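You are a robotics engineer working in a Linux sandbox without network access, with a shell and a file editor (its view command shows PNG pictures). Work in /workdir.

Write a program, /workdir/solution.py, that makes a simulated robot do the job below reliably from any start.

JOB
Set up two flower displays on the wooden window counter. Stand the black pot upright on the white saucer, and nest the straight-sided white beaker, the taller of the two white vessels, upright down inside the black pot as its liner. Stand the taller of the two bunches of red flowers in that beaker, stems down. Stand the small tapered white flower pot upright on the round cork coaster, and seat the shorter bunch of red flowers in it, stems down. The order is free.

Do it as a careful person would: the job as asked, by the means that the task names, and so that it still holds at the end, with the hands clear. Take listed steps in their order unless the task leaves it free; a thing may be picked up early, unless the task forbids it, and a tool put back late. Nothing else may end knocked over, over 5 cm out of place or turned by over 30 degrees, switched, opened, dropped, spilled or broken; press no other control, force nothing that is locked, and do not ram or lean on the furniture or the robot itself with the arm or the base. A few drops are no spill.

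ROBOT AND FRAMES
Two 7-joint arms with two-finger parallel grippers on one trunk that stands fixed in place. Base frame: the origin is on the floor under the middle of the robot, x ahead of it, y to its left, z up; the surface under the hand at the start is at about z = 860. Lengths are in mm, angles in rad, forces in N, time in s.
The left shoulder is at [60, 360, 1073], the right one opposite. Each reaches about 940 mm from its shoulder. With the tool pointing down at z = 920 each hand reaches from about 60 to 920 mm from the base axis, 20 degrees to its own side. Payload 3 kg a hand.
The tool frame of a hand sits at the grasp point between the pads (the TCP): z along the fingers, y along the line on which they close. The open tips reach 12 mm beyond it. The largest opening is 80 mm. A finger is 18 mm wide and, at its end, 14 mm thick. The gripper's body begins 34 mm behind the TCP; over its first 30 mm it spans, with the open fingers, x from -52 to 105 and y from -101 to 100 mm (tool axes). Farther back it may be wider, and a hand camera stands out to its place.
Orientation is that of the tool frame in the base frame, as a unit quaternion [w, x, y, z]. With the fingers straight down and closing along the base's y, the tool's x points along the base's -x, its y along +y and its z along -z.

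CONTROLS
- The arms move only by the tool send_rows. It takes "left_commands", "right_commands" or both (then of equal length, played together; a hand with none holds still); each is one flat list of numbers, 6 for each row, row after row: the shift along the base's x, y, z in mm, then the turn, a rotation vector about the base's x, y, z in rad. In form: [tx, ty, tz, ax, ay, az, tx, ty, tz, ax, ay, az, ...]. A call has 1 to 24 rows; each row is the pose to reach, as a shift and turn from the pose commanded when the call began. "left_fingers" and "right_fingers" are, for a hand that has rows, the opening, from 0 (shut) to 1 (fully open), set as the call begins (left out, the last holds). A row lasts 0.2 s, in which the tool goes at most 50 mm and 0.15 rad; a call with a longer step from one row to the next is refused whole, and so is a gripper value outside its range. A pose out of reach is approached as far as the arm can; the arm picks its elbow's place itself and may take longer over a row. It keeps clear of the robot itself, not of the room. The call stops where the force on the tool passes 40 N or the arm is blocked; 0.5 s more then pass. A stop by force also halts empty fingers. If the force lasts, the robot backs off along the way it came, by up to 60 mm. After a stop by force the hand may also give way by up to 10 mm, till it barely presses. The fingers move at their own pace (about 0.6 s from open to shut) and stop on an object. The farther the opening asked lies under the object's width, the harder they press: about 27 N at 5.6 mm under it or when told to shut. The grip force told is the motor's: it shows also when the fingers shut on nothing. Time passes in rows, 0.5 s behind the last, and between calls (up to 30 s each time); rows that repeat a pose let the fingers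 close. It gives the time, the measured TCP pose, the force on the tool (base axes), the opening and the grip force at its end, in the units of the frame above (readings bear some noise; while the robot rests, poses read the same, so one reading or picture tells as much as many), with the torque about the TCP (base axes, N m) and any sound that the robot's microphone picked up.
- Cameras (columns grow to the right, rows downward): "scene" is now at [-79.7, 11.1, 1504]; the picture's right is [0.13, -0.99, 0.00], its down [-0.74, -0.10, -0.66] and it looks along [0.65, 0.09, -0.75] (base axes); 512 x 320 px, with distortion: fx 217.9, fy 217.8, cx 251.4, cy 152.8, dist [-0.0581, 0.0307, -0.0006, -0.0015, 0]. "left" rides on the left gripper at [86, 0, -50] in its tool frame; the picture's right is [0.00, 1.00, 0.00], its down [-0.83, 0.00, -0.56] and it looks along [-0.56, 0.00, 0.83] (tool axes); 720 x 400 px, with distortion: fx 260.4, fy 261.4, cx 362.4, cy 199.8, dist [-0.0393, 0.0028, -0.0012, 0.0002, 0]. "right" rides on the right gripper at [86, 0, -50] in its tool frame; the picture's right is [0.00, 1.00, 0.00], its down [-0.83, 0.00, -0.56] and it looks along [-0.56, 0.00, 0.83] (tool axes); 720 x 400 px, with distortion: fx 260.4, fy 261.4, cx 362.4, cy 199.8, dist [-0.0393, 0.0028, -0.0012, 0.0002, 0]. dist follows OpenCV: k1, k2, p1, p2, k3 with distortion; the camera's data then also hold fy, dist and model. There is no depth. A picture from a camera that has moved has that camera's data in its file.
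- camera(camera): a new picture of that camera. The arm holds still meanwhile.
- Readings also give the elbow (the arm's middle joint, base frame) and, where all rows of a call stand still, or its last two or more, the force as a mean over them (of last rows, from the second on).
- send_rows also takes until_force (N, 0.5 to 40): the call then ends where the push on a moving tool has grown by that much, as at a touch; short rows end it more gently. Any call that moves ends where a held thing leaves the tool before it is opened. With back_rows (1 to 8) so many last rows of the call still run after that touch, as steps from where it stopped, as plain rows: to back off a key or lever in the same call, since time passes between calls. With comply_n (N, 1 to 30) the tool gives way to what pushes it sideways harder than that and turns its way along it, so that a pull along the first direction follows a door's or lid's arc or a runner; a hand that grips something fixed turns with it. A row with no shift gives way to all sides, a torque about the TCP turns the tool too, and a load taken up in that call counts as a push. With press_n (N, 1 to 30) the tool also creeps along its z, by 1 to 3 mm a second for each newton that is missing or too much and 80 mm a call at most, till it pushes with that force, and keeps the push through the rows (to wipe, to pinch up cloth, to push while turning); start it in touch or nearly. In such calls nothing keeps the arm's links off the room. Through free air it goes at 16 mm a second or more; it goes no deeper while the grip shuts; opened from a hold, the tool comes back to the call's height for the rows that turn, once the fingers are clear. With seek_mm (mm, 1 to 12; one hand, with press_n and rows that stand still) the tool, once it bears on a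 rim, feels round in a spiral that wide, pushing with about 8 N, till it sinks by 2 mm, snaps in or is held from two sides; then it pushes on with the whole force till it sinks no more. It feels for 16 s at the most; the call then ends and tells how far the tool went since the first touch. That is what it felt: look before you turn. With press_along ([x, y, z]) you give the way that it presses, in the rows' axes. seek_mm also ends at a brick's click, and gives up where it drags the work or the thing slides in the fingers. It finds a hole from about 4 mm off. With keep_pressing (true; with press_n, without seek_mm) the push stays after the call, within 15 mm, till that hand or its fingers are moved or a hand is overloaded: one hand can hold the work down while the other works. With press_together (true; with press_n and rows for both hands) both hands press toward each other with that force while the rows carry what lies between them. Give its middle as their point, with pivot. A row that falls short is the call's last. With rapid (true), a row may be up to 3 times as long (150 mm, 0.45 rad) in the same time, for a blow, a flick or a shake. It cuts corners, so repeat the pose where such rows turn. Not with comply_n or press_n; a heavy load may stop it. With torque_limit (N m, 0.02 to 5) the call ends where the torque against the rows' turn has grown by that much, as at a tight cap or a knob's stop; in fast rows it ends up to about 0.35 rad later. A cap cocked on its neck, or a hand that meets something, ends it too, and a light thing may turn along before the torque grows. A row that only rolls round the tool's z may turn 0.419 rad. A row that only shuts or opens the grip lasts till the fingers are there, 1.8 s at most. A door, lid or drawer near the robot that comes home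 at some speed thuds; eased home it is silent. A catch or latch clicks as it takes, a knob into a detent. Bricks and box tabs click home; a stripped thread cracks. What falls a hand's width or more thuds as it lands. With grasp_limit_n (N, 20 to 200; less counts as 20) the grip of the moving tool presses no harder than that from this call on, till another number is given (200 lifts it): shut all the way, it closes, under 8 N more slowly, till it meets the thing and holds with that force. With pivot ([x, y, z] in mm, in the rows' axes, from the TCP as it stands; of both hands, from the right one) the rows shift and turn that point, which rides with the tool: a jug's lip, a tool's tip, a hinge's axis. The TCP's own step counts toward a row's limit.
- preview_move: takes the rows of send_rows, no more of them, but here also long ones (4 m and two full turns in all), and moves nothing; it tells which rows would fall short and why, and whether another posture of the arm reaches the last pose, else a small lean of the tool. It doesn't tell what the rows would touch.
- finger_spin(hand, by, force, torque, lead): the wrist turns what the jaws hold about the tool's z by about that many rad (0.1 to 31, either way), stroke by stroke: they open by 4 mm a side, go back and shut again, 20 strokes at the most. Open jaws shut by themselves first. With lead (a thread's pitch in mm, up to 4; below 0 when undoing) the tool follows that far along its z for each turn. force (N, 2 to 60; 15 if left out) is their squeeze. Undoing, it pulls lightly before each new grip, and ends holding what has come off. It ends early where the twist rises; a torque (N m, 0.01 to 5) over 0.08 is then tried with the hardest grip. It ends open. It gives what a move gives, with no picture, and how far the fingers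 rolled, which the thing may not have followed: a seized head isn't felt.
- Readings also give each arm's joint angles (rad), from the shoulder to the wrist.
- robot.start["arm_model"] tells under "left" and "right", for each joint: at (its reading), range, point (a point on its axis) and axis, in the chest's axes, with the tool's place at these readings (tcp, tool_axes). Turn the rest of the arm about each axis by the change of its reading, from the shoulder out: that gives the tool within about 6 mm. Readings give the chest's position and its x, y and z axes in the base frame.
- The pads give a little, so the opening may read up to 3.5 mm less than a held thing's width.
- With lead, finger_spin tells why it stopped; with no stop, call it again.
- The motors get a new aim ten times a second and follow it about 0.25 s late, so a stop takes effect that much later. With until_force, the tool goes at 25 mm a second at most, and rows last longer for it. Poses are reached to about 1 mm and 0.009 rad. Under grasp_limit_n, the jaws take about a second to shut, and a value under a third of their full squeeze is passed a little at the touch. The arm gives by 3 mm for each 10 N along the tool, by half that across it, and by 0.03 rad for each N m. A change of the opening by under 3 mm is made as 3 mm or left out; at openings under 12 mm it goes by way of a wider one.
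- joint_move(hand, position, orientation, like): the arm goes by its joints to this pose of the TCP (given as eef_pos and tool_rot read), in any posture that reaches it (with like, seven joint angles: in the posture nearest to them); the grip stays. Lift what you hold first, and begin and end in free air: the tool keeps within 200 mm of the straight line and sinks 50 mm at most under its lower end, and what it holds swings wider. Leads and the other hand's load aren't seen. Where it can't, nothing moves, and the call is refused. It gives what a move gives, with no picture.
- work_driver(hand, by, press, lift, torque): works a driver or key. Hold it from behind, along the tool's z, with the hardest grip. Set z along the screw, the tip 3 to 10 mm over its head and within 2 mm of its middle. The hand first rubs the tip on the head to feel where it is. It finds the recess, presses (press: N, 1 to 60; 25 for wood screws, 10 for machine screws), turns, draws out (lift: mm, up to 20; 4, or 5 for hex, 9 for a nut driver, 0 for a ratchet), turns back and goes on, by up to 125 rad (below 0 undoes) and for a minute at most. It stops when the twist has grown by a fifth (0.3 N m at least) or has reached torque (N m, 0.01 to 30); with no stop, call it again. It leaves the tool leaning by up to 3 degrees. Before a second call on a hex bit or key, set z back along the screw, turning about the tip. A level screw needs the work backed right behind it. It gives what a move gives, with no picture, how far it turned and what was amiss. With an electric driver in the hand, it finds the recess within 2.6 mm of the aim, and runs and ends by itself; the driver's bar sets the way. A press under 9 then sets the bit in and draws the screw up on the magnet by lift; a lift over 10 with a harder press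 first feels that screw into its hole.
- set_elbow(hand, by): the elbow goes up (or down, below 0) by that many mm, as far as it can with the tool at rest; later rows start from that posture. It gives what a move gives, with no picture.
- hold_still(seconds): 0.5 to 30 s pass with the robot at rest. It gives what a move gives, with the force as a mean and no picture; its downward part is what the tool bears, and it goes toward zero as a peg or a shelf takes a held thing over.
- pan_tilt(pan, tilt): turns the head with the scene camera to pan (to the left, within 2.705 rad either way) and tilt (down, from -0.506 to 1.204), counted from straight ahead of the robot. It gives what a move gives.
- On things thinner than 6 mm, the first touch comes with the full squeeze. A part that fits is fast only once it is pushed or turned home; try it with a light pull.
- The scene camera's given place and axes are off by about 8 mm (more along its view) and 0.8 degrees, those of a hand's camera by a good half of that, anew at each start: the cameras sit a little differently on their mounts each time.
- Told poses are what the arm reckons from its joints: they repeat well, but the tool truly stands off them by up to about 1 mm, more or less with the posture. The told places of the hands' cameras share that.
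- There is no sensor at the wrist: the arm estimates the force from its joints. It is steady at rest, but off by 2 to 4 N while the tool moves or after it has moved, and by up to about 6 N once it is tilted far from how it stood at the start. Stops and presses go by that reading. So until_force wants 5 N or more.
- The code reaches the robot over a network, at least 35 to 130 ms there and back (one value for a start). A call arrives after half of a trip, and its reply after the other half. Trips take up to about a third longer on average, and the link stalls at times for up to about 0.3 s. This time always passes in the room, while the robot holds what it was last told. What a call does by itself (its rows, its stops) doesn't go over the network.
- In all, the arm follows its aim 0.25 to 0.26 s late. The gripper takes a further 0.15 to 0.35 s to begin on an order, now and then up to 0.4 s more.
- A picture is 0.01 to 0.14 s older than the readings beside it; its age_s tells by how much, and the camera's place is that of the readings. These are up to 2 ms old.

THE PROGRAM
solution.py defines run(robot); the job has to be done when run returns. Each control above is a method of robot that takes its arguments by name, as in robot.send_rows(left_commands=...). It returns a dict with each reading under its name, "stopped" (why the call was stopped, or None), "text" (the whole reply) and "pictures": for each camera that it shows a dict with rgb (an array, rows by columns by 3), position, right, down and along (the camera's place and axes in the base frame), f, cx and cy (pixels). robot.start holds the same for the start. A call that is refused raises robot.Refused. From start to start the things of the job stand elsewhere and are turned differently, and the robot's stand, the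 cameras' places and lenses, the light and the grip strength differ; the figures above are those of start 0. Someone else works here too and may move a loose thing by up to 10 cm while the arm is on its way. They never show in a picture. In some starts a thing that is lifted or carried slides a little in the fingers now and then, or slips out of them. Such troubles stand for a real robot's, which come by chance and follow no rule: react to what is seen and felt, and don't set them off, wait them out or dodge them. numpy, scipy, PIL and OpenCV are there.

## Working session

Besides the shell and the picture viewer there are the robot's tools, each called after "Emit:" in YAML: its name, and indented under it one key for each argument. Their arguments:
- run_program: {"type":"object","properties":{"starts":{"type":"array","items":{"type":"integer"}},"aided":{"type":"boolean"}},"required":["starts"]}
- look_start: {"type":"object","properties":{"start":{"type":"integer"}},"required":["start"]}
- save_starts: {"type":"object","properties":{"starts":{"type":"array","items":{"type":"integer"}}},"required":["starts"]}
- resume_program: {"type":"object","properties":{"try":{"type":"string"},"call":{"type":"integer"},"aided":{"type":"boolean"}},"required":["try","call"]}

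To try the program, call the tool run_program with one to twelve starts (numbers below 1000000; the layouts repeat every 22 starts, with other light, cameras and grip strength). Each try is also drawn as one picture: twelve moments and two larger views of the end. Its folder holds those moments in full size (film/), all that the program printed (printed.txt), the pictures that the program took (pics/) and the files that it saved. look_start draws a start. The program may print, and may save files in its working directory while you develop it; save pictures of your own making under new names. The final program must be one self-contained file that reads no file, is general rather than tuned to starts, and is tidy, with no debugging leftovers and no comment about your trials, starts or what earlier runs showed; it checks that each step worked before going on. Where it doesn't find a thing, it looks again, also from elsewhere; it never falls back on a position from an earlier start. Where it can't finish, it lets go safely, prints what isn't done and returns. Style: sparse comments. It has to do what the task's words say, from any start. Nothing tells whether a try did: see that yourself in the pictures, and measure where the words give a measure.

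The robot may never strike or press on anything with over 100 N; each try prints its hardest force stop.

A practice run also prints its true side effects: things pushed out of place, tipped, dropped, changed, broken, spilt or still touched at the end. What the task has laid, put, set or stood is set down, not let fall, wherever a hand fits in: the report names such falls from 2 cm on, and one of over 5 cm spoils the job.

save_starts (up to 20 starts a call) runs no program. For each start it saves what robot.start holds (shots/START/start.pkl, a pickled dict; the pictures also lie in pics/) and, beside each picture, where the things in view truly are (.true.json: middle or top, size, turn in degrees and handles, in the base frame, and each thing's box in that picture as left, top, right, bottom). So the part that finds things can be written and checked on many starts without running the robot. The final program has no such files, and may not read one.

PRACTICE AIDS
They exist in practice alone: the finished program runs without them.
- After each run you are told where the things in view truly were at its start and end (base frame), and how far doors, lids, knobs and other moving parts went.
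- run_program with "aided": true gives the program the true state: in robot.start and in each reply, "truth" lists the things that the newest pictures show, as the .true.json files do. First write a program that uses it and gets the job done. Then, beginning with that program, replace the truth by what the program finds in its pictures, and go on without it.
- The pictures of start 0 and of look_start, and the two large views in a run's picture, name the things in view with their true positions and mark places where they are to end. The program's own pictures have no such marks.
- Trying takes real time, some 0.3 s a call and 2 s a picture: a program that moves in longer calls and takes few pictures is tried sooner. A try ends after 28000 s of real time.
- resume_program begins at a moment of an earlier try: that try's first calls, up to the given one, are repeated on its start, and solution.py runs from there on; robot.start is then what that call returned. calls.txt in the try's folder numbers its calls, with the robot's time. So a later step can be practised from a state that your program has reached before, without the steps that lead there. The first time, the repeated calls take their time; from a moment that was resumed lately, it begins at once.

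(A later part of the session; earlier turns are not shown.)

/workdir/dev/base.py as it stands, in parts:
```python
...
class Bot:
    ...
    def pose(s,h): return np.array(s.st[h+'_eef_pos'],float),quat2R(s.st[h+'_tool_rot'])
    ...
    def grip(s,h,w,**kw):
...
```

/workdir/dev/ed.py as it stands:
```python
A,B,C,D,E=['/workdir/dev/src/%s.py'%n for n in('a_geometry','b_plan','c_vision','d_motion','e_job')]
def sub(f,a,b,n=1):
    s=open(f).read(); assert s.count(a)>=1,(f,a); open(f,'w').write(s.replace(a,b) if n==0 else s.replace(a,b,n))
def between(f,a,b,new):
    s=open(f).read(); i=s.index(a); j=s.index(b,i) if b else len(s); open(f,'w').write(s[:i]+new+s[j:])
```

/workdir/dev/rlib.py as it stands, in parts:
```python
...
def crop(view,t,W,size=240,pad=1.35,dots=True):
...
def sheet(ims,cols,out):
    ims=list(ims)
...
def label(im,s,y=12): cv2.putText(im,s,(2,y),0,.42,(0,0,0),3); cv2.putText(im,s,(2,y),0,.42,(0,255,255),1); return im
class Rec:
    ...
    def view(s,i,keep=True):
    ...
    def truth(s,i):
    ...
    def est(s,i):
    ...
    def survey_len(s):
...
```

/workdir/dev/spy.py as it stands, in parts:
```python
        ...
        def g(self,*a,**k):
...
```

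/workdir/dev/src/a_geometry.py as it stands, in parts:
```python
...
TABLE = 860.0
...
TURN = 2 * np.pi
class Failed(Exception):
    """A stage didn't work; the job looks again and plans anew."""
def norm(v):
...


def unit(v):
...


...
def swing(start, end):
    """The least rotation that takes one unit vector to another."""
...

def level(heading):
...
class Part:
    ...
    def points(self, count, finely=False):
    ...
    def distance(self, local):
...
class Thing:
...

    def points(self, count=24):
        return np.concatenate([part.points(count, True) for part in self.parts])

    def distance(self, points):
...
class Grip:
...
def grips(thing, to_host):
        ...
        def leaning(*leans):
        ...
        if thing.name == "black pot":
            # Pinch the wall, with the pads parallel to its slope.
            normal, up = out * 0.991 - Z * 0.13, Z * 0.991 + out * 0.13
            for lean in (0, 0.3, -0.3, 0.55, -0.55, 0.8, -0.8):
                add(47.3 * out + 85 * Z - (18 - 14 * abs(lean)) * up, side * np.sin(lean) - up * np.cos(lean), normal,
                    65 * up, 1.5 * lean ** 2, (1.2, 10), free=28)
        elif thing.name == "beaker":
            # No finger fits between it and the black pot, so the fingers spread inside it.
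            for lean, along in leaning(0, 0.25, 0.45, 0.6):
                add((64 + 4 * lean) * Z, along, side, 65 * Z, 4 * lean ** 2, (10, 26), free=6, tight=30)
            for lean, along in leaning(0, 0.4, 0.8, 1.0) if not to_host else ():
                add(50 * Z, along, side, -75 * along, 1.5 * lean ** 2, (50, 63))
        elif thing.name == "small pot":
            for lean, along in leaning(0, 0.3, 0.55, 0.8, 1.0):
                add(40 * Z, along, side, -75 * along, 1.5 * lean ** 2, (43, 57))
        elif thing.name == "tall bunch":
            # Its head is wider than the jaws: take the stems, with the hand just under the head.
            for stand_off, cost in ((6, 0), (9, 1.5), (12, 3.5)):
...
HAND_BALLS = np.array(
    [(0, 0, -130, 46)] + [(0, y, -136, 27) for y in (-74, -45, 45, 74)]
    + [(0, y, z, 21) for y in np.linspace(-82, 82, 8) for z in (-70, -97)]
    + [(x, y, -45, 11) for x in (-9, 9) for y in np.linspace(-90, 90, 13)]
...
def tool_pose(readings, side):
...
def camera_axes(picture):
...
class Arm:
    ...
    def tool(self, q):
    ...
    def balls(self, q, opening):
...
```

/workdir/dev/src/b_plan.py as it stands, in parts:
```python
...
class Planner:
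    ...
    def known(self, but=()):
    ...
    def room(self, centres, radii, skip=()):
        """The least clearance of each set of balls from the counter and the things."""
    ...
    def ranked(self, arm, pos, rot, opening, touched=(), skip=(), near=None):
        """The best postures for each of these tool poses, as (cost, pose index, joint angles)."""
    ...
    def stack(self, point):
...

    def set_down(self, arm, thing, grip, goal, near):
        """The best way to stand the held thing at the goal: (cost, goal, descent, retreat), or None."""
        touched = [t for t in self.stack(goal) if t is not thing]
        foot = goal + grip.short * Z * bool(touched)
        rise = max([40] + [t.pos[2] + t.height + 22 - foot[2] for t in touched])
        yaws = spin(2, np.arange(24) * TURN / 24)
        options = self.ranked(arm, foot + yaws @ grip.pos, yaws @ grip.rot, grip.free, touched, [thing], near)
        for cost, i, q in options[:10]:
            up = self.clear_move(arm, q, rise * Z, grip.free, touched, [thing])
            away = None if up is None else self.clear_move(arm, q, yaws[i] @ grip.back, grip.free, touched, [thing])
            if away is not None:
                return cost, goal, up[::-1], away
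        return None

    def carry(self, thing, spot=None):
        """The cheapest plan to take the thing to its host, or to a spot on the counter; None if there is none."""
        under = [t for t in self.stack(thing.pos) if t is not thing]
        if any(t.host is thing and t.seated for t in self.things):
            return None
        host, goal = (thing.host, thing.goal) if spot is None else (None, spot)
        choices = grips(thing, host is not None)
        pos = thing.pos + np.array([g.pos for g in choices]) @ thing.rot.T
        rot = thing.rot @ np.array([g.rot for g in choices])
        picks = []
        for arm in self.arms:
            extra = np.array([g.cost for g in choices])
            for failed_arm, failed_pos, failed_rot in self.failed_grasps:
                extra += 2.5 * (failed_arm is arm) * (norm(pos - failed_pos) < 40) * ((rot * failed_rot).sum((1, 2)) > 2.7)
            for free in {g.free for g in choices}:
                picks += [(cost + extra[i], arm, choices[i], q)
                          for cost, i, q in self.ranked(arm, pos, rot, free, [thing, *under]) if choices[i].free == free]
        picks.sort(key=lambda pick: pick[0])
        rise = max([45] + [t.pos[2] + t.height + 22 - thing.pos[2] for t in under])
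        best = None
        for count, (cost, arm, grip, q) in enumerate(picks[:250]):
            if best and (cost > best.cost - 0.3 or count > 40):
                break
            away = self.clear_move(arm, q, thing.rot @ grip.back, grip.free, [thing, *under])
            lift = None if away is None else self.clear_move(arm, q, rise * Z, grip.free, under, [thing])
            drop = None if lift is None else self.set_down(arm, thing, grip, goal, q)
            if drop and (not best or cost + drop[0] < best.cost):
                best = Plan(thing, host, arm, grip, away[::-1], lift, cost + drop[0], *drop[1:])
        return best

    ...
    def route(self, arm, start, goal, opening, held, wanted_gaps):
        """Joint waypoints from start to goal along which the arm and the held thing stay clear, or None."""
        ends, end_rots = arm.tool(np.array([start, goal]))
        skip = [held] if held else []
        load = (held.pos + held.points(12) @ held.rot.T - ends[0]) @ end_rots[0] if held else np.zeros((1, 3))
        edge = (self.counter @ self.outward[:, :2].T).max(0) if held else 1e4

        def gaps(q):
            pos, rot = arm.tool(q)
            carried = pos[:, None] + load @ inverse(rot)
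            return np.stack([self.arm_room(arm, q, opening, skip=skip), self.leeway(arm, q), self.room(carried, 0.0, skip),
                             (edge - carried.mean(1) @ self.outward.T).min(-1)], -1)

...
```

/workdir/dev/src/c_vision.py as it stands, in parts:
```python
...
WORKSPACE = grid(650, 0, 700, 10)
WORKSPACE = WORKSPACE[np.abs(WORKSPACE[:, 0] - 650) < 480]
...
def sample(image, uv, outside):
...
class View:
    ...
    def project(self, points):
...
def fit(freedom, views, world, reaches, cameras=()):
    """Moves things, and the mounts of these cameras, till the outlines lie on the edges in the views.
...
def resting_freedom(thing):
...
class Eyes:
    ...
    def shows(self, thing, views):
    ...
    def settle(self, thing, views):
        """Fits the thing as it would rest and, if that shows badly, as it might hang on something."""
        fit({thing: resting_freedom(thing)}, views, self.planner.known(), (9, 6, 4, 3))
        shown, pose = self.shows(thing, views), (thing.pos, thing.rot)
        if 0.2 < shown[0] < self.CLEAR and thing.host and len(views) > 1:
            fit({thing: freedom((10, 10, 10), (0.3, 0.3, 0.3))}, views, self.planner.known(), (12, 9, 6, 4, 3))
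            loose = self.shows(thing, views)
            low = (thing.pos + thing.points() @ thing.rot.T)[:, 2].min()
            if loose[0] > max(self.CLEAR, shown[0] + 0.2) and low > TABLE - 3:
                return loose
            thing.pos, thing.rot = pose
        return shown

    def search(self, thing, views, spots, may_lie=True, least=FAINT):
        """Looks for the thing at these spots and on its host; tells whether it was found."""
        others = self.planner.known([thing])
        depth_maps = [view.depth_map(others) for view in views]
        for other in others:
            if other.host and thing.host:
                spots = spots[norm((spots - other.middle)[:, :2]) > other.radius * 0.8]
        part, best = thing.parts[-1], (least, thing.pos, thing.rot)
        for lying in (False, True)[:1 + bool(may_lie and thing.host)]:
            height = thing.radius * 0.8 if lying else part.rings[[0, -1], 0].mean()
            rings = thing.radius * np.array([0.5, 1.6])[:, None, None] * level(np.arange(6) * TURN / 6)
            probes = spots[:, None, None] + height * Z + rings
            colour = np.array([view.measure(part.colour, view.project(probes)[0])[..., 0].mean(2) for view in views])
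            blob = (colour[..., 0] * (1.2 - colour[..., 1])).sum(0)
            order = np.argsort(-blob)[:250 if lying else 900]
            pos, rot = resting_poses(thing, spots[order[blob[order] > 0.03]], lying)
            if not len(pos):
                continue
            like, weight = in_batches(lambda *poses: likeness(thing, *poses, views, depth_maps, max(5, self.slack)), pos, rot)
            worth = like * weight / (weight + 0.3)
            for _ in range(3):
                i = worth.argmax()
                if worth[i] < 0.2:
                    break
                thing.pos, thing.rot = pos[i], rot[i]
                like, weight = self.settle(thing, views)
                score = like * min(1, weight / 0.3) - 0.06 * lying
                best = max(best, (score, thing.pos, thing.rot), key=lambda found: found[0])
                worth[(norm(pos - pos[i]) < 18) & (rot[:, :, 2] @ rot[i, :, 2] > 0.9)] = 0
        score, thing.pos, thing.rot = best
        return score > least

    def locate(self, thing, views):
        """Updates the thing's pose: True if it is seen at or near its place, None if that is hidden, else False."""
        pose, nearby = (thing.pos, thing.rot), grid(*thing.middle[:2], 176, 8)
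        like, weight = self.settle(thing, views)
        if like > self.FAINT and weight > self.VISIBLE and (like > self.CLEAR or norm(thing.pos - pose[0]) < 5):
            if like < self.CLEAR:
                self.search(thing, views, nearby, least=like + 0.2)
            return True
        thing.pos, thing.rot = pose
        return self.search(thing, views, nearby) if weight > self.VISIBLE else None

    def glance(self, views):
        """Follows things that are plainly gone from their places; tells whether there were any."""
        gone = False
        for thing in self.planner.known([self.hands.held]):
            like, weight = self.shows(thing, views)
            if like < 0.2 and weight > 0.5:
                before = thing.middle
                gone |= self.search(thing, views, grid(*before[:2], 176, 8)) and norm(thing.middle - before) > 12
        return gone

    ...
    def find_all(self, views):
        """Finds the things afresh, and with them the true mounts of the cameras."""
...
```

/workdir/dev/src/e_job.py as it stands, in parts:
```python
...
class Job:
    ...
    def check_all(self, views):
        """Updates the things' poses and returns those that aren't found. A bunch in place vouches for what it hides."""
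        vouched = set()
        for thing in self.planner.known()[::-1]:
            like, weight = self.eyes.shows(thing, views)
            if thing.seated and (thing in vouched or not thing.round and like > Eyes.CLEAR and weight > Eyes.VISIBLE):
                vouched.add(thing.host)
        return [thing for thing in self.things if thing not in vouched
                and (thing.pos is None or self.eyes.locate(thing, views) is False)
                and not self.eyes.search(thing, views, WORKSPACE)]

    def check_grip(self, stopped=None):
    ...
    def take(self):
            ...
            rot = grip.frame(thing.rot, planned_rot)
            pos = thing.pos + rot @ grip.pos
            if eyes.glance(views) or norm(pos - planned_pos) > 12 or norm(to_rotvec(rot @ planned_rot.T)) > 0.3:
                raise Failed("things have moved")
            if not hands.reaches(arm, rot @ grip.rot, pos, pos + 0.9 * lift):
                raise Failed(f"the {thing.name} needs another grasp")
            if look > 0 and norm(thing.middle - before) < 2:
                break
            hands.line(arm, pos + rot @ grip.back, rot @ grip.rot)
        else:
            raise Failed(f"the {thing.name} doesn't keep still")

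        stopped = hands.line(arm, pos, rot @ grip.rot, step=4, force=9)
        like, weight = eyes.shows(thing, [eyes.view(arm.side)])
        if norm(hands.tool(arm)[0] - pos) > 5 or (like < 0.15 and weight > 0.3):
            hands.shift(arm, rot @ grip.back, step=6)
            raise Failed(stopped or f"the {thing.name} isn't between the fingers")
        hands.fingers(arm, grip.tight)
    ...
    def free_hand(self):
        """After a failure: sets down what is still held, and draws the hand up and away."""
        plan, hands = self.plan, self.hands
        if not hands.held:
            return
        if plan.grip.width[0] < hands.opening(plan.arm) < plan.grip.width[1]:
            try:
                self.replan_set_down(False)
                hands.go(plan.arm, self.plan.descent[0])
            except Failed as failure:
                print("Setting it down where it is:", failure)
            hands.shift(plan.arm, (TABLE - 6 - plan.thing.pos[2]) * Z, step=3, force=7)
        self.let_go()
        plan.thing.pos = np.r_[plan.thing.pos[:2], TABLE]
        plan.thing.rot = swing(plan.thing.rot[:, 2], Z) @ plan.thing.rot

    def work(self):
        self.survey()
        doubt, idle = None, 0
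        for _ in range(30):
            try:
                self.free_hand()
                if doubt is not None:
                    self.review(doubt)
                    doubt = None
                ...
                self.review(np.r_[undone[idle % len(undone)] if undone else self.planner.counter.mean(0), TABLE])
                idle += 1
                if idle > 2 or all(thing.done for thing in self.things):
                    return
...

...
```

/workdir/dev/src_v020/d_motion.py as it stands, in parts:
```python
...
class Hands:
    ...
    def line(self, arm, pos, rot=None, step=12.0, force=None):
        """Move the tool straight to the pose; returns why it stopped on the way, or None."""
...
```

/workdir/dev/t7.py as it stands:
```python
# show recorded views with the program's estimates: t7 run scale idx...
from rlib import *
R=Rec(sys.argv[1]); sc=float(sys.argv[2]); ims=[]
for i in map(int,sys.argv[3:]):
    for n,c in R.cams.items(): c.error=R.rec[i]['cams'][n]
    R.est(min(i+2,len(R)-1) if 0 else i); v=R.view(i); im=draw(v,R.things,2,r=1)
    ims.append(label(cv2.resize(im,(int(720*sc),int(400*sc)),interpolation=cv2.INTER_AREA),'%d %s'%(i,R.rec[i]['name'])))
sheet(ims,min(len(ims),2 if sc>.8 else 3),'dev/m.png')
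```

```bash
cd /workdir/dev; export OMP_NUM_THREADS=1; cat > t11.py <<'E'
from rlib import *
R=Rec('021_start10')
for i in(39,40,41,45,46,47,61,62,63,77,78):
    R.truth(i); st=R.rec[i]['state']; a=R.arms[0]; q=np.array(st['left_joint angles'])
    c,r=a.balls(q,st['left_gripper_width']); d=R.T['small pot'].distance(c[0])-r; k=d.argmin()
    print(i,q,'small gap %.1f ball %d'%(d[k],k),c[0,k],r[k],'table gap %.1f'%(c[0,:,2]-r-TABLE).min(),(c[0,:,2]-r).argmin(),st['left_wrist_force'],R.T['small pot'].pos, a.tool(q)[0][0]-st['left_eef_pos'])
E
python t11.py; ls ../runs/021_start10/film; cd ..; python dev/t7.py 021_start10 1 39 40 41 44 >/dev/null
```

```text
39 [ 0.9   0.24 -0.45  2.42  2.78  0.53  0.64] small gap 16.3 ball 36 [455.44 121.3  954.07] 21.0 table gap -21.9 0 [1.8, -0.8, -0.7] [410.   119.   866.35] [ 0.04  0.87 -0.45]
40 [ 0.91  0.26 -0.45  2.42  2.81  0.57  0.61] small gap 11.8 ball 36 [455.89 118.47 948.65] 21.0 table gap -21.9 0 [1.1, 0.0, 2.1] [410.   119.   866.35] [-0.09  0.21 -0.32]
41 [ 0.89  0.34 -0.43  2.3   2.79  0.54  0.67] small gap 25.1 ball 18 [489.5  169.42 950.46] 46.0 table gap -21.9 0 [1.0, -0.8, -0.9] [410.   119.   866.35] [-0.24 -0.67  0.2 ]
45 [ 0.95  0.24 -0.49  2.42  2.8   0.54  0.63] small gap 20.8 ball 36 [454.09 120.29 953.64] 21.0 table gap -21.9 0 [0.7, -0.5, -0.5] [399.   122.   866.35] [-0.33  0.52 -0.52]
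46 [ 0.95  0.26 -0.49  2.42  2.82  0.57  0.61] small gap 16.5 ball 36 [453.65 118.37 948.56] 21.0 table gap -21.9 0 [0.8, 0.9, 6.6] [399.   122.   866.35] [-0.12  0.31 -0.13]
47 [ 0.95  0.26 -0.49  2.42  2.83  0.57  0.6 ] small gap 16.6 ball 36 [453.91 118.05 948.17] 21.0 table gap -21.9 0 [3.3, -0.9, 2.9] [399.   122.   866.35] [ 0.    0.74 -0.33]
61 [ 0.95  0.24 -0.48  2.42  2.81  0.53  0.62] small gap 16.7 ball 36 [454.16 119.15 954.69] 21.0 table gap -21.9 0 [0.5, -1.2, -1.6] [409.   119.   866.35] [-0.07  0.68  0.1 ]
62 [ 0.94  0.26 -0.48  2.42  2.82  0.56  0.61] small gap 12.5 ball 36 [455.15 117.57 949.23] 21.0 table gap -21.9 0 [0.4, -1.1, -2.0] [409.   119.   866.35] [ 0.54 -0.25  0.76]
63 [ 0.93  0.3  -0.47  2.35  2.81  0.56  0.64] small gap 19.8 ball 18 [475.11 176.51 950.83] 46.0 table gap -21.9 0 [1.7, 1.2, 1.1] [409.   119.   866.35] [0.61 0.17 0.53]
77 [ 0.96  0.25 -0.5   2.42  2.81  0.53  0.62] small gap 15.7 ball 36 [454.46 119.17 952.83] 21.0 table gap -21.9 0 [0.5, -0.7, 0.0] [408.   119.   866.35] [ 0.41  0.46 -0.01]
78 [ 0.96  0.26 -0.5   2.43  2.84  0.57  0.59] small gap 10.5 ball 36 [452.67 117.5  947.87] 21.0 table gap -21.9 0 [-0.9, -0.3, -1.6] [408.   119.   866.35] [-0.39 -0.04 -0.24]
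00_0s.png
01_41s.png
02_99s.png
03_142s.png
04_210s.png
05_305s.png
06_408s.png
07_489s.png
08_571s.png
09_632s.png
10_713s.png
11_824s.png
```

View /workdir/runs/021_start10/film.png

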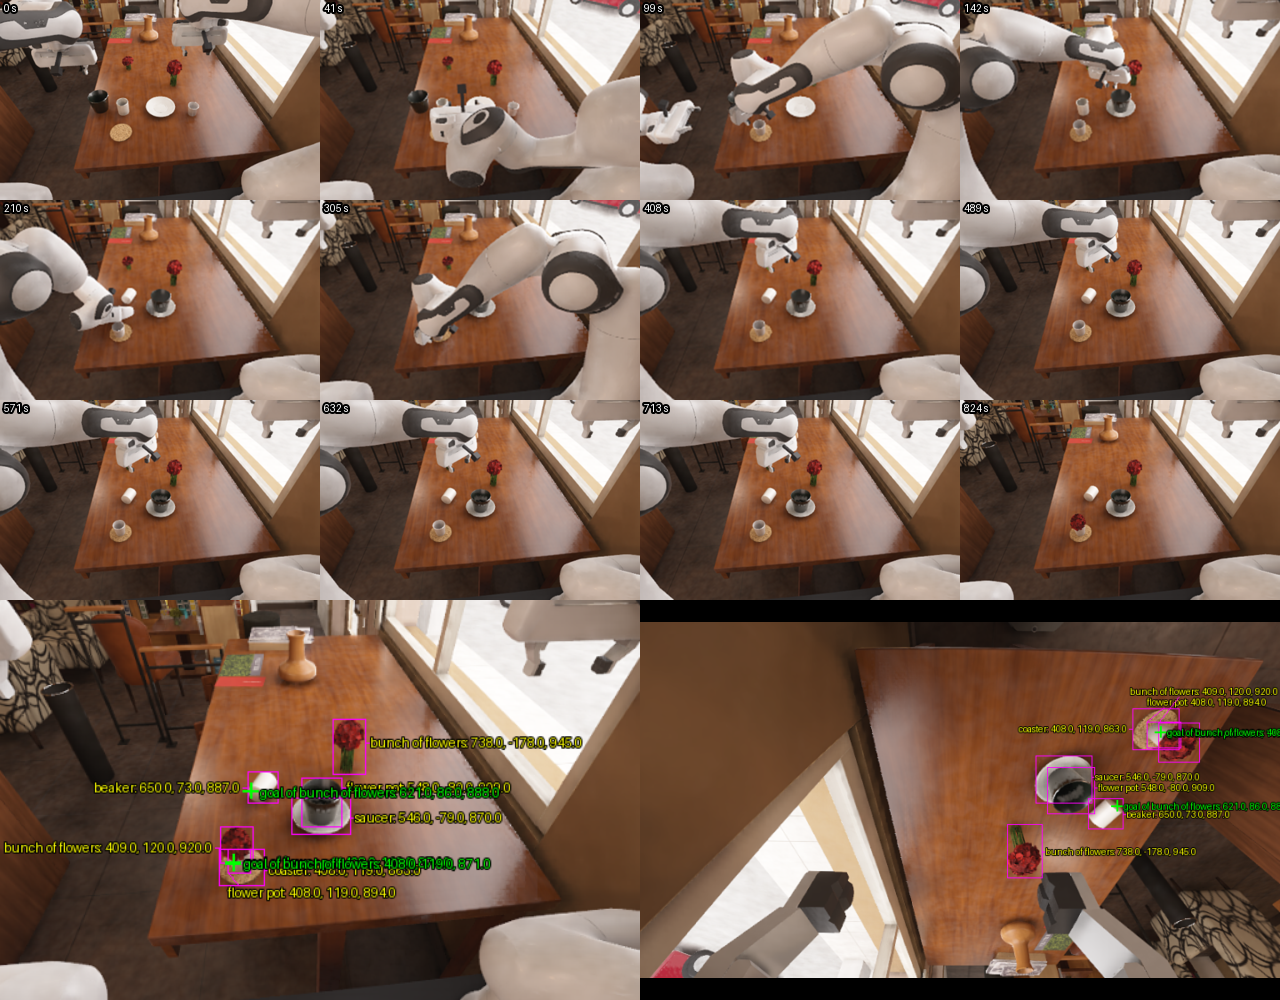

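```bash
cd /workdir/dev; export OMP_NUM_THREADS=1; cat > t11.py <<'E'
from rlib import *
R=Rec('021_start10')
for i in(39,40,41,45,46,47,61,62,63):
    R.truth(i); st=R.rec[i]['state']; p,r=tool_pose(st,'left'); t=R.T['small pot']
    rim=t.pos+t.parts[0].points(12)[-12:]; l=(rim-p)@r
    print(i,'rim centre',l.mean(0),'range',l.min(0),l.max(0),'up in tool',r[2],st['left_wrist_force'],st['left_moment'])
E
python t11.py; grep -v -E "^    locate (saucer|coaster|short|tall|black|small)" ../runs/021_start10/log.txt | sed -n '/clock 324/,+32p' | cut -c1-150; python - <<'E'
import cv2
im=cv2.imread('/workdir/runs/021_start10/film/04_210s.png'); print(im.shape)
h,w=im.shape[:2]; c=im[int(h*.3):int(h*.85),int(w*.15):int(w*.55)]
cv2.imwrite('/workdir/dev/m.png',cv2.resize(c,None,fx=4,fy=4,interpolation=cv2.INTER_CUBIC))
E
```

```text
39 rim centre [ -53.3    70.03 -109.84] range [ -69.4    44.07 -132.53] [-37.19  95.99 -87.16] up in tool [ 0.8   0.26 -0.54] [1.8, -0.8, -0.7] [-0.03, 0.3, 0.03]
40 rim centre [ -48.92   69.97 -115.45] range [ -64.54   43.99 -138.47] [-33.29  95.96 -92.43] up in tool [ 0.81  0.26 -0.52] [1.1, 0.0, 2.1] [0.09, 0.27, -0.03]
41 rim centre [ -67.5    70.   -146.68] range [ -82.95   44.02 -169.83] [ -52.05   95.98 -123.53] up in tool [ 0.82  0.26 -0.51] [1.0, -0.8, -0.9] [-0.16, 0.25, 0.02]
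45 rim centre [ -58.73   71.07 -119.22] range [ -74.67   45.09 -142.  ] [-42.79  97.06 -96.44] up in tool [ 0.81  0.26 -0.53] [0.7, -0.5, -0.5] [-0.03, 0.19, 0.16]
46 rim centre [ -53.78   70.82 -123.41] range [ -69.39   44.82 -146.42] [ -38.18   96.83 -100.4 ] up in tool [ 0.82  0.26 -0.52] [0.8, 0.9, 6.6] [0.26, 0.82, 0.05]
47 rim centre [ -53.51   70.39 -124.19] range [ -69.01   44.36 -147.24] [ -38.01   96.42 -101.13] up in tool [ 0.82  0.25 -0.52] [3.3, -0.9, 2.9] [0.27, 0.5, -0.12]
61 rim centre [ -53.26   68.25 -110.99] range [ -69.24   42.24 -133.7 ] [-37.27  94.27 -88.28] up in tool [ 0.8   0.25 -0.54] [0.5, -1.2, -1.6] [-0.04, 0.23, 0.1]
62 rim centre [ -48.46   69.78 -115.59] range [ -64.07   43.72 -138.53] [-32.86  95.85 -92.66] up in tool [ 0.82  0.25 -0.52] [0.4, -1.1, -2.0] [-0.18, 0.03, 0.13]
63 rim centre [ -58.96   70.2  -133.92] range [ -74.28   44.15 -157.08] [ -43.63   96.26 -110.77] up in tool [ 0.82  0.25 -0.51] [1.7, 1.2, 1.1] [-0.06, 0.17, -0.27]
PLAN beaker -> black pot left cost 13.1 lean 34 0s clock 324.9
    locate beaker True [ 2.9 -4.7 -1.7] lean 93/90 0.81(1.0) [77]
   !!STOP send_rows stopped in row 1 (left hand): the force on the tool passed its limit at 40 N (the readings are from after the stop); the commanded
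      stop stopped in row 1 (left hand): the force on the tool passed i left [ 0.6 -0.9 -1.9] F [-0.9, -0.3, -1.6]
    locate beaker True [ 4.6 -5.5 -2.5] lean 94/90 0.85(1.0) [78]
Looking again: the beaker needs another grasp
    locate beaker True [ 1.9 -1.7  0.6] lean 91/90 0.97(2.6) [79, 80, 81]
  reviewed 17s
PLAN beaker -> black pot left cost 15.4 lean 34 0s clock 346.6
    locate beaker True [ 4.8 -5.4 -1.6] lean 92/90 0.85(1.0) [82]
    locate beaker True [ 2.7 -4.6 -3. ] lean 94/90 0.86(1.0) [83]
Looking again: the beaker needs another grasp
    locate beaker True [ 2.  -1.6  0.3] lean 91/90 0.95(2.6) [84, 85, 86]
  reviewed 17s
PLAN beaker -> black pot left cost 18.1 lean 34 0s clock 366.3
    locate beaker True [ 3.9 -5.3 -2.1] lean 93/90 0.81(1.0) [87]
   !!STOP send_rows stopped in row 1 (left hand): the force on the tool passed its limit at 40 N (the readings are from after the stop); the commanded
      stop stopped in row 1 (left hand): the force on the tool passed i left [ 1.4 -1.6 -1.8] F [0.0, 0.6, 2.1]
    locate beaker True [ 2.9 -4.8 -2.5] lean 94/90 0.83(1.0) [88]
Looking again: the beaker needs another grasp
    locate beaker True [ 2.  -1.8  0.4] lean 91/90 0.95(2.6) [89, 90, 91]
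  reviewed 15s
PLAN beaker -> black pot left cost 20.6 lean 34 0s clock 386.4
    locate beaker True [ 4.8 -5.5 -1.4] lean 93/90 0.83(1.0) [92]
    locate beaker True [ 2.7 -4.4 -2.9] lean 94/90 0.85(1.0) [93]
    locate beaker True [ 2.2 -4.2 -3.2] lean 94/90 0.83(1.0) [94]
Looking again: the beaker needs another grasp
    locate beaker True [ 2.2 -1.6  0.5] lean 91/90 0.95(2.6) [95, 96, 97]
  reviewed 18s
PLAN beaker -> black pot left cost 22.9 lean 34 0s clock 407.7
    locate beaker True [ 3.3 -4.6 -1.5] lean 92/90 0.83(1.0) [98]
    locate beaker True [ 2.1 -4.  -2.5] lean 93/90 0.84(1.0) [99]
Looking again: the beaker needs another grasp
(400, 640, 3)
```

View /workdir/dev/m.png

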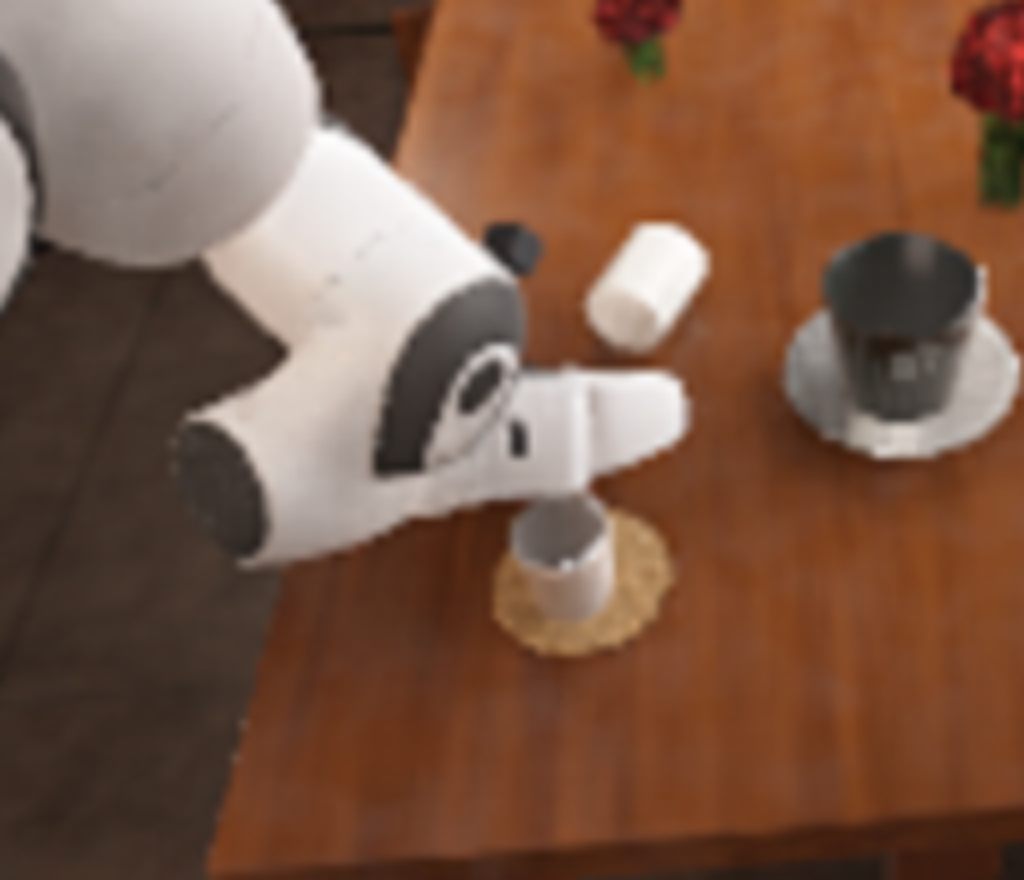

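```bash
cd /workdir/dev; export OMP_NUM_THREADS=1; cat > t12.py <<'E'
from rlib import *
ims={'left':[],'right':[]}
for run in sys.argv[1:]:
    R=Rec(run); last={}
    for i,r in enumerate(R.rec):
        for a in R.arms:
            if r['name']==a.side: continue
            p,rot=tool_pose(r['state'],a.side); c=p+rot@[0,0,-130]
            pic=r['pic']; l=(c-pic['position'])@camera_axes(pic)
            if l[2]<150 or l[2]>520 or abs(l[0]/l[2])>.8 or abs(l[1]/l[2])>.45: continue
            d=(pic['position']-c)@rot
            if a.side in last and norm(d-last[a.side])<60: continue
            last[a.side]=d
            for n,cam in R.cams.items(): cam.error=R.rec[-1]['cams'][n]
            v=R.view(i,False); uv,dep=v.project(c); h=150*pic['f']/dep; size=300; s=size/(2*h); M=np.array([[s,0,-(uv[0]-h)*s],[0,s,-(uv[1]-h)*s]])
            im=cv2.warpAffine(v.picture['rgb'][:,:,::-1].copy(),M,(size,size),flags=cv2.INTER_CUBIC)
            for (x,y),col in(((-60,60),(0,0,255)),((-60,-60),(255,0,0)),((60,60),(0,255,255)),((60,-60),(255,255,0)),((0,85),(0,255,0)),((0,-85),(255,0,255))):
                q=[tuple(int(t) for t in M@np.r_[v.project(p+rot@w)[0],1]) for w in([0,0,-136],[x,y,-136])]
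                cv2.line(im,q[0],q[1],col,1); cv2.circle(im,q[1],3,col,-1)
            ims[a.side].append(label(im,'%s %d %s'%(a.side,i,unit(d))))
print({k:len(v) for k,v in ims.items()})
sheet([x for k in ims for x in ims[k][::max(1,len(ims[k])//10)][:10]],5,'m.png')
E
python t12.py 021_start7 021_start17 021_start4 020_start18 020_start11
```

```text
{'left': 7, 'right': 10}
```

View /workdir/dev/m.png

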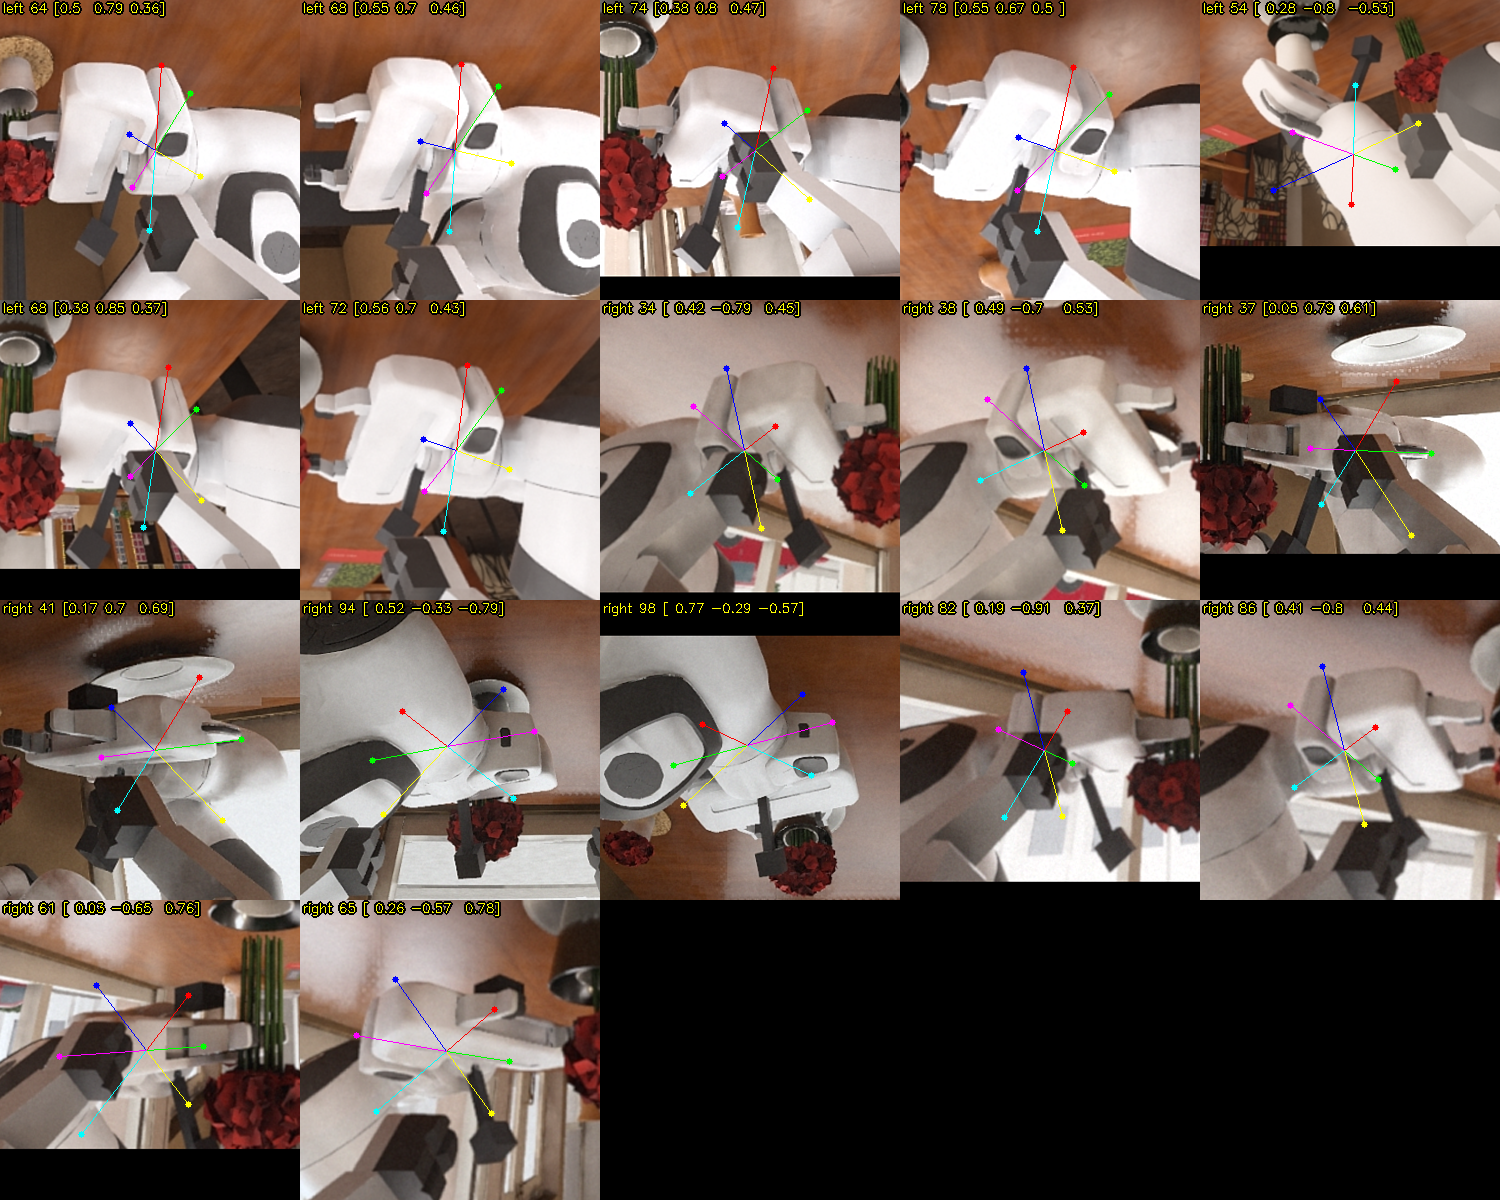

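```bash
cd /workdir/dev; export OMP_NUM_THREADS=1; cp -r src src_v021; python - <<'E'
from ed import *
sub(A,'''    [(0, 0, -130, 46)] + [(0, y, -136, 27) for y in (-74, -45, 45, 74)]
''','''    [(0, 0, -130, 48)] + [(x, y, -130, 34) for x in (-20, 20) for y in (-64, -30, 30, 64)]
''')
sub(A,'''    def points(self, count=24):
        return np.concatenate([part.points(count, True) for part in self.parts])
''','''    def bears(self, other):
        """Whether the other thing stands on or in this one."""
        wide = self.host is None or self.round and self.radius > other.parts[0].rings[:, 1].max() + 5
        off = other.pos - self.pos
        return wide and max(self.lean, other.lean) < 0.6 and off[2] > -15 and norm(off[:2]) < 0.7 * self.radius

    def points(self, count=24):
        return np.concatenate([part.points(count, True) for part in self.parts])

    def surface(self, count=12):
        return self.pos + self.points(count) @ self.rot.T
''')
sub(A,'''            for lean, along in leaning(0, 0.25, 0.45, 0.6):
''','''            for lean, along in leaning(0, 0.25, 0.45, 0.6) if thing.lean < 0.6 else ():
''')
sub(B,'''    def set_down(self, arm, thing, grip, goal, near):
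        """The best way to stand the held thing at the goal: (cost, goal, descent, retreat), or None."""
        touched = [t for t in self.stack(goal) if t is not thing]
''','''    def rest(self, thing):
        """Raises the thing onto whatever bears it; tells whether that made a difference."""
        seats = [t.pos[2] + t.seat for t in self.known([thing]) if thing.host and t.bears(thing)]
        rise = max(seats, default=0) - thing.pos[2]
        thing.pos = thing.pos + max(rise, 0) * Z
        return rise > 3

    def clashes(self, thing):
        core = 0.7 * thing.surface() + 0.3 * thing.middle
        return any((t.distance(core) < 0).mean() > 0.1 for t in self.known([thing])
                   if thing.host and t.host and not (t.bears(thing) or thing.bears(t)))

    def set_down(self, arm, thing, grip, goal, near):
        """The best way to stand the held thing at the goal: (cost, goal, descent, retreat), or None."""
        touched = [t for t in self.stack(goal) if t is not thing and t.done]
        if self.room(goal + thing.points(12), 0.0, [thing, *touched]) < 2:
            return None
''')
sub(B,"load = (held.pos + held.points(12) @ held.rot.T - ends[0])","load = (held.surface() - ends[0])")
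sub(B,'''            extra = np.array([g.cost for g in choices])
            for failed_arm, failed_pos, failed_rot in self.failed_grasps:
                extra += 2.5 * (failed_arm is arm) * (norm(pos - failed_pos) < 40) * ((rot * failed_rot).sum((1, 2)) > 2.7)
            for free in {g.free for g in choices}:
                picks += [(cost + extra[i], arm, choices[i], q)
                          for cost, i, q in self.ranked(arm, pos, rot, free, [thing, *under]) if choices[i].free == free]
''','''            failures = np.zeros(len(choices))
            for failed_arm, failed_pos, failed_rot in self.failed_grasps:
                failures += (failed_arm is arm) * (norm(pos - failed_pos) < 40) * ((rot * failed_rot).sum((1, 2)) > 2.7)
            for free in {g.free for g in choices}:
                picks += [(cost + choices[i].cost + 2.5 * failures[i], arm, choices[i], q)
                          for cost, i, q in self.ranked(arm, pos, rot, free, [thing, *under])
                          if choices[i].free == free and failures[i] < 3]
''')
sub(B,'''        choices = grips(thing, host is not None)
''','''        choices = grips(thing, host is not None)
        if not choices:
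            return None
''')
sub(C,'''        fit({thing: resting_freedom(thing)}, views, self.planner.known(), (9, 6, 4, 3))
        shown, pose''','''        for _ in range(2):
            fit({thing: resting_freedom(thing)}, views, self.planner.known(), (9, 6, 4, 3))
            if not self.planner.rest(thing):
                break
        shown, pose''')
sub(C,'''            low = (thing.pos + thing.points() @ thing.rot.T)[:, 2].min()
            if loose[0] > max(self.CLEAR, shown[0] + 0.2) and low > TABLE - 3:
''','''            if loose[0] > max(self.CLEAR, shown[0] + 0.2) and thing.surface()[:, 2].min() > TABLE - 3:
''')
sub(C,'''        for other in others:
            if other.host and thing.host:
                spots = spots[norm((spots - other.middle)[:, :2]) > other.radius * 0.8]
''','')
sub(C,'''            order = np.argsort(-blob)''','''            for other in others:
                if other.host and thing.host:
                    blob *= other.distance(spots + height * Z) > 0.7 * thing.radius
            order = np.argsort(-blob)''')
sub(C,'''                score = like * min(1, weight / 0.3) - 0.06 * lying
                best = max(best, (score, thing.pos, thing.rot), key=lambda found: found[0])
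''','''                doubt = 0.1 * len(views)
                score = min(1, weight / 0.3) * (like * weight + 0.3 * doubt) / (weight + doubt) - 0.06 * lying
                if score > best[0] and not self.planner.clashes(thing):
                    best = score, thing.pos, thing.rot
''')
sub(C,'''        if like > self.FAINT and weight > self.VISIBLE and (like > self.CLEAR or norm(thing.pos - pose[0]) < 5):
            if like < self.CLEAR:''','''        least = self.FAINT if norm(thing.pos - pose[0]) < 5 else self.CLEAR
        if like > least and weight > self.VISIBLE and not self.planner.clashes(thing):
            if like < self.CLEAR:''')
sub(C,'''    def glance(self, views):''','''    def find(self, thing, views):
        """Searches the whole counter unless the thing is hidden or shows well at its place; False if it is lost."""
        seen = thing.pos is not None and self.locate(thing, views)
        like = self.shows(thing, views)[0] if seen else 0
        if seen is None or like > 0.75:
            return True
        return self.search(thing, views, WORKSPACE, least=max(self.FAINT, like + 0.15)) or seen

    def glance(self, views):''')
sub(E,'''        return [thing for thing in self.things if thing not in vouched
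                and (thing.pos is None or self.eyes.locate(thing, views) is False)
                and not self.eyes.search(thing, views, WORKSPACE)]
''','''        return [thing for thing in self.things if thing not in vouched and not self.eyes.find(thing, views)]
''')
sub(E,'''            hands.line(arm, pos + rot @ grip.back, rot @ grip.rot)
''','''            stopped = hands.line(arm, pos + rot @ grip.back, rot @ grip.rot, step=5, force=15)
            if stopped:
                raise Failed(stopped)
''')
sub(E,'''        plan.thing.rot = swing(plan.thing.rot[:, 2], Z) @ plan.thing.rot

''','''        plan.thing.rot = swing(plan.thing.rot[:, 2], Z) @ plan.thing.rot
        self.planner.rest(plan.thing)

''')
sub(E,'''                idle += 1
''','''                self.planner.failed_grasps.clear()
                idle += 1
''')
E
cat > t13.py <<'E'
# regression of find_all on all recordings
from rlib import *
import os
runs=[os.path.basename(os.path.dirname(f)) for f in sorted(glob.glob('/workdir/runs/*/rec.pkl'))]
runs=[r for r in runs if r[:3]>=sys.argv[1] and r[:3]<=sys.argv[2]][int(sys.argv[3])::2]
for a in runs:
    R=Rec(a+'/'); n=R.survey_len(); out=[]
    if n<8: continue
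    for k,slack in((4,8),(n,4)):
        R.eyes.slack=slack; V=[R.view(i) for i in range(k)]; R.eyes.find_all(V)
        T=R.rec[k-1]['truth']; e=[999 if t.pos is None else norm((t.middle-T[t.name]['centre'])[:2]) if t.name in T else 0 for t in R.things]
        out.append('%d: max %.1f %s'%(k,max(e),[(t.name,int(x)) for t,x in zip(R.things,e) if x>(20 if k==4 else 6)] or ''))
    print(a,*out,'minlike %.2f'%min(R.eyes.shows(t,V)[0] for t in R.planner.known()),flush=True)
E
(python t13.py 017 021 0 > o1.txt 2>&1 & python t13.py 017 021 1 > o2.txt 2>&1; wait); cat o1.txt o2.txt
```

```text
Traceback (most recent call last):
  File "/workdir/dev/t13.py", line 7, in <module>
    R=Rec(a+'/'); n=R.survey_len(); out=[]
  File "/workdir/dev/rlib.py", line 33, in __init__
    s.dir=glob.glob(f'/workdir/runs/{d}*')[0]; s.rec=pickle.load(open(s.dir+'/rec.pkl','rb'))
                                                                 ~~~~^^^^^^^^^^^^^^^^^^^^^^^
NotADirectoryError: [Errno 20] Not a directory: '/workdir/runs/017_start1/log.txt/rec.pkl'
Traceback (most recent call last):
  File "/workdir/dev/t13.py", line 7, in <module>
    R=Rec(a+'/'); n=R.survey_len(); out=[]
  File "/workdir/dev/rlib.py", line 33, in __init__
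    s.dir=glob.glob(f'/workdir/runs/{d}*')[0]; s.rec=pickle.load(open(s.dir+'/rec.pkl','rb'))
                                                                 ~~~~^^^^^^^^^^^^^^^^^^^^^^^
NotADirectoryError: [Errno 20] Not a directory: '/workdir/runs/017_start2/log.txt/rec.pkl'
```

```bash
cd /workdir/dev; export OMP_NUM_THREADS=1; sed -i "s|s.dir=glob.glob(f'/workdir/runs/{d}\*')\[0\]|s.dir=sorted(glob.glob(f'/workdir/runs/{d}*'))[0]|" rlib.py; sed -i "s|Rec(a+'/')|Rec(a)|" t13.py; (python t13.py 017 021 0 > o1.txt 2>&1 & python t13.py 017 021 1 > o2.txt 2>&1; wait); cat o1.txt o2.txt
```

```text
017_start1 4: max 5.6  12: max 1.6  minlike 0.82
017_start3 4: max 8.6  12: max 3.5  minlike 0.86
017_start5 4: max 6.1  12: max 3.5  minlike 0.84
019_start10 4: max 9.8  12: max 2.0  minlike 0.81
019_start15 4: max 8.4  12: max 1.4  minlike 0.81
019_start18 4: max 8.1  12: max 2.2  minlike 0.83
019_start2 4: max 9.1  12: max 1.7  minlike 0.84
019_start21 4: max 7.9  12: max 2.1  minlike 0.80
019_start8 4: max 8.6  12: max 2.4  minlike 0.77
020_start11 4: max 8.6  12: max 3.7  minlike 0.83
020_start14 4: max 3.8  12: max 3.0  minlike 0.78
020_start18 4: max 8.1  12: max 2.2  minlike 0.83
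020_start23 4: max 9.8  12: max 2.1  minlike 0.90
020_start25 4: max 3.7  12: max 2.5  minlike 0.83
020_start41 4: max 3.4  12: max 1.6  minlike 0.83
021_start1 4: max 5.7  12: max 1.5  minlike 0.83
021_start12 4: max 5.2  12: max 2.3  minlike 0.83
021_start3 4: max 8.6  12: max 3.8  minlike 0.86
021_start5 4: max 6.0  12: max 3.4  minlike 0.84
021_start7 4: max 5.7  12: max 2.5  minlike 0.85
021_start9 4: max 4.8  12: max 2.5  minlike 0.73
017_start2 4: max 9.1  12: max 1.7  minlike 0.83
017_start4 4: max 2.7  12: max 1.4  minlike 0.77
017_start6 4: max 4.4  12: max 1.1  minlike 0.74
019_start12 4: max 5.2  12: max 2.5  minlike 0.83
019_start17 4: max 6.3  12: max 2.7  minlike 0.87
019_start19 4: max 4.7  12: max 2.1  minlike 0.80
019_start20 4: max 8.5  12: max 3.1  minlike 0.84
019_start7 4: max 5.7  12: max 3.1  minlike 0.85
019_start9 4: max 4.8  12: max 2.2  minlike 0.74
020_start13 4: max 9.6  12: max 2.4  minlike 0.79
020_start16 4: max 3.0  12: max 1.3  minlike 0.80
020_start22 4: max 6.5  12: max 1.9  minlike 0.80
020_start24 4: max 15.8  12: max 2.4  minlike 0.85
020_start40 4: max 5.1  12: max 1.7  minlike 0.83
021_start0 4: max 3.7  12: max 2.4  minlike 0.85
021_start10 4: max 9.8  12: max 2.6  minlike 0.81
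021_start17 4: max 6.3  12: max 2.5  minlike 0.87
021_start4 4: max 2.7  12: max 1.5  minlike 0.76
021_start6 4: max 4.4  12: max 1.3  minlike 0.70
021_start8 4: max 8.6  12: max 2.4  minlike 0.77
```

```bash
cd /workdir/dev; export OMP_NUM_THREADS=1; cat > t14.py <<'E'
from rlib import *
R=Rec('021_start10'); ims=[]; t=R.T['beaker']
for n,c in R.cams.items(): c.error=R.rec[-1]['cams'][n]
disc=np.concatenate([r*level(np.arange(12)*TURN/12) for r in(8,16,22)])
last=[]
for i in range(36,130):
    R.est(44 if i<50 else 50); v=R.view(i,False)
    if any(norm(v.eye-e)<40 for e in last): continue
    last.append(v.eye)
    l,w=R.eyes.settle(t,[v])
    if w<.5 or l<.5: continue
    for end,sg in((0,-1),(t.height,1)):
        c=t.pos+end*t.rot[:,2]; f=unit(v.eye-c)@t.rot[:,2]*sg
        if f>.1:
            x=sample(v.log_rgb,v.project(c+disc@t.rot.T)[0][None],np.nan)[0]
            ims.append(label(label(crop(v,t,R.things,220,1.3,False),'%d %s end%d f%.2f'%(i,R.rec[i]['name'],end,f)),'sd %.3f'%x[:,1].std(),26))
sheet(ims,6,'m.png')
# upright mouths
S=[]
for a in('020_start11','020_start41','020_start23','021_start4'):
    R=Rec(a); t=R.T['beaker']
    for n,c in R.cams.items(): c.error=R.rec[-1]['cams'][n]
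    for i in range(3,30):
        R.truth(i); v=R.view(i,False)
        if R.eyes.shows(t,[v])[1]<.5: continue
        c=t.pos+t.height*Z; x=sample(v.log_rgb,v.project(c+disc)[0][None],np.nan)[0]; S.append(x[:,1].std())
print(np.nanpercentile(S,[0,5,25,50,90]))
E
python t14.py
```

```text
[0.05 0.06 0.1  0.21 0.42]
```

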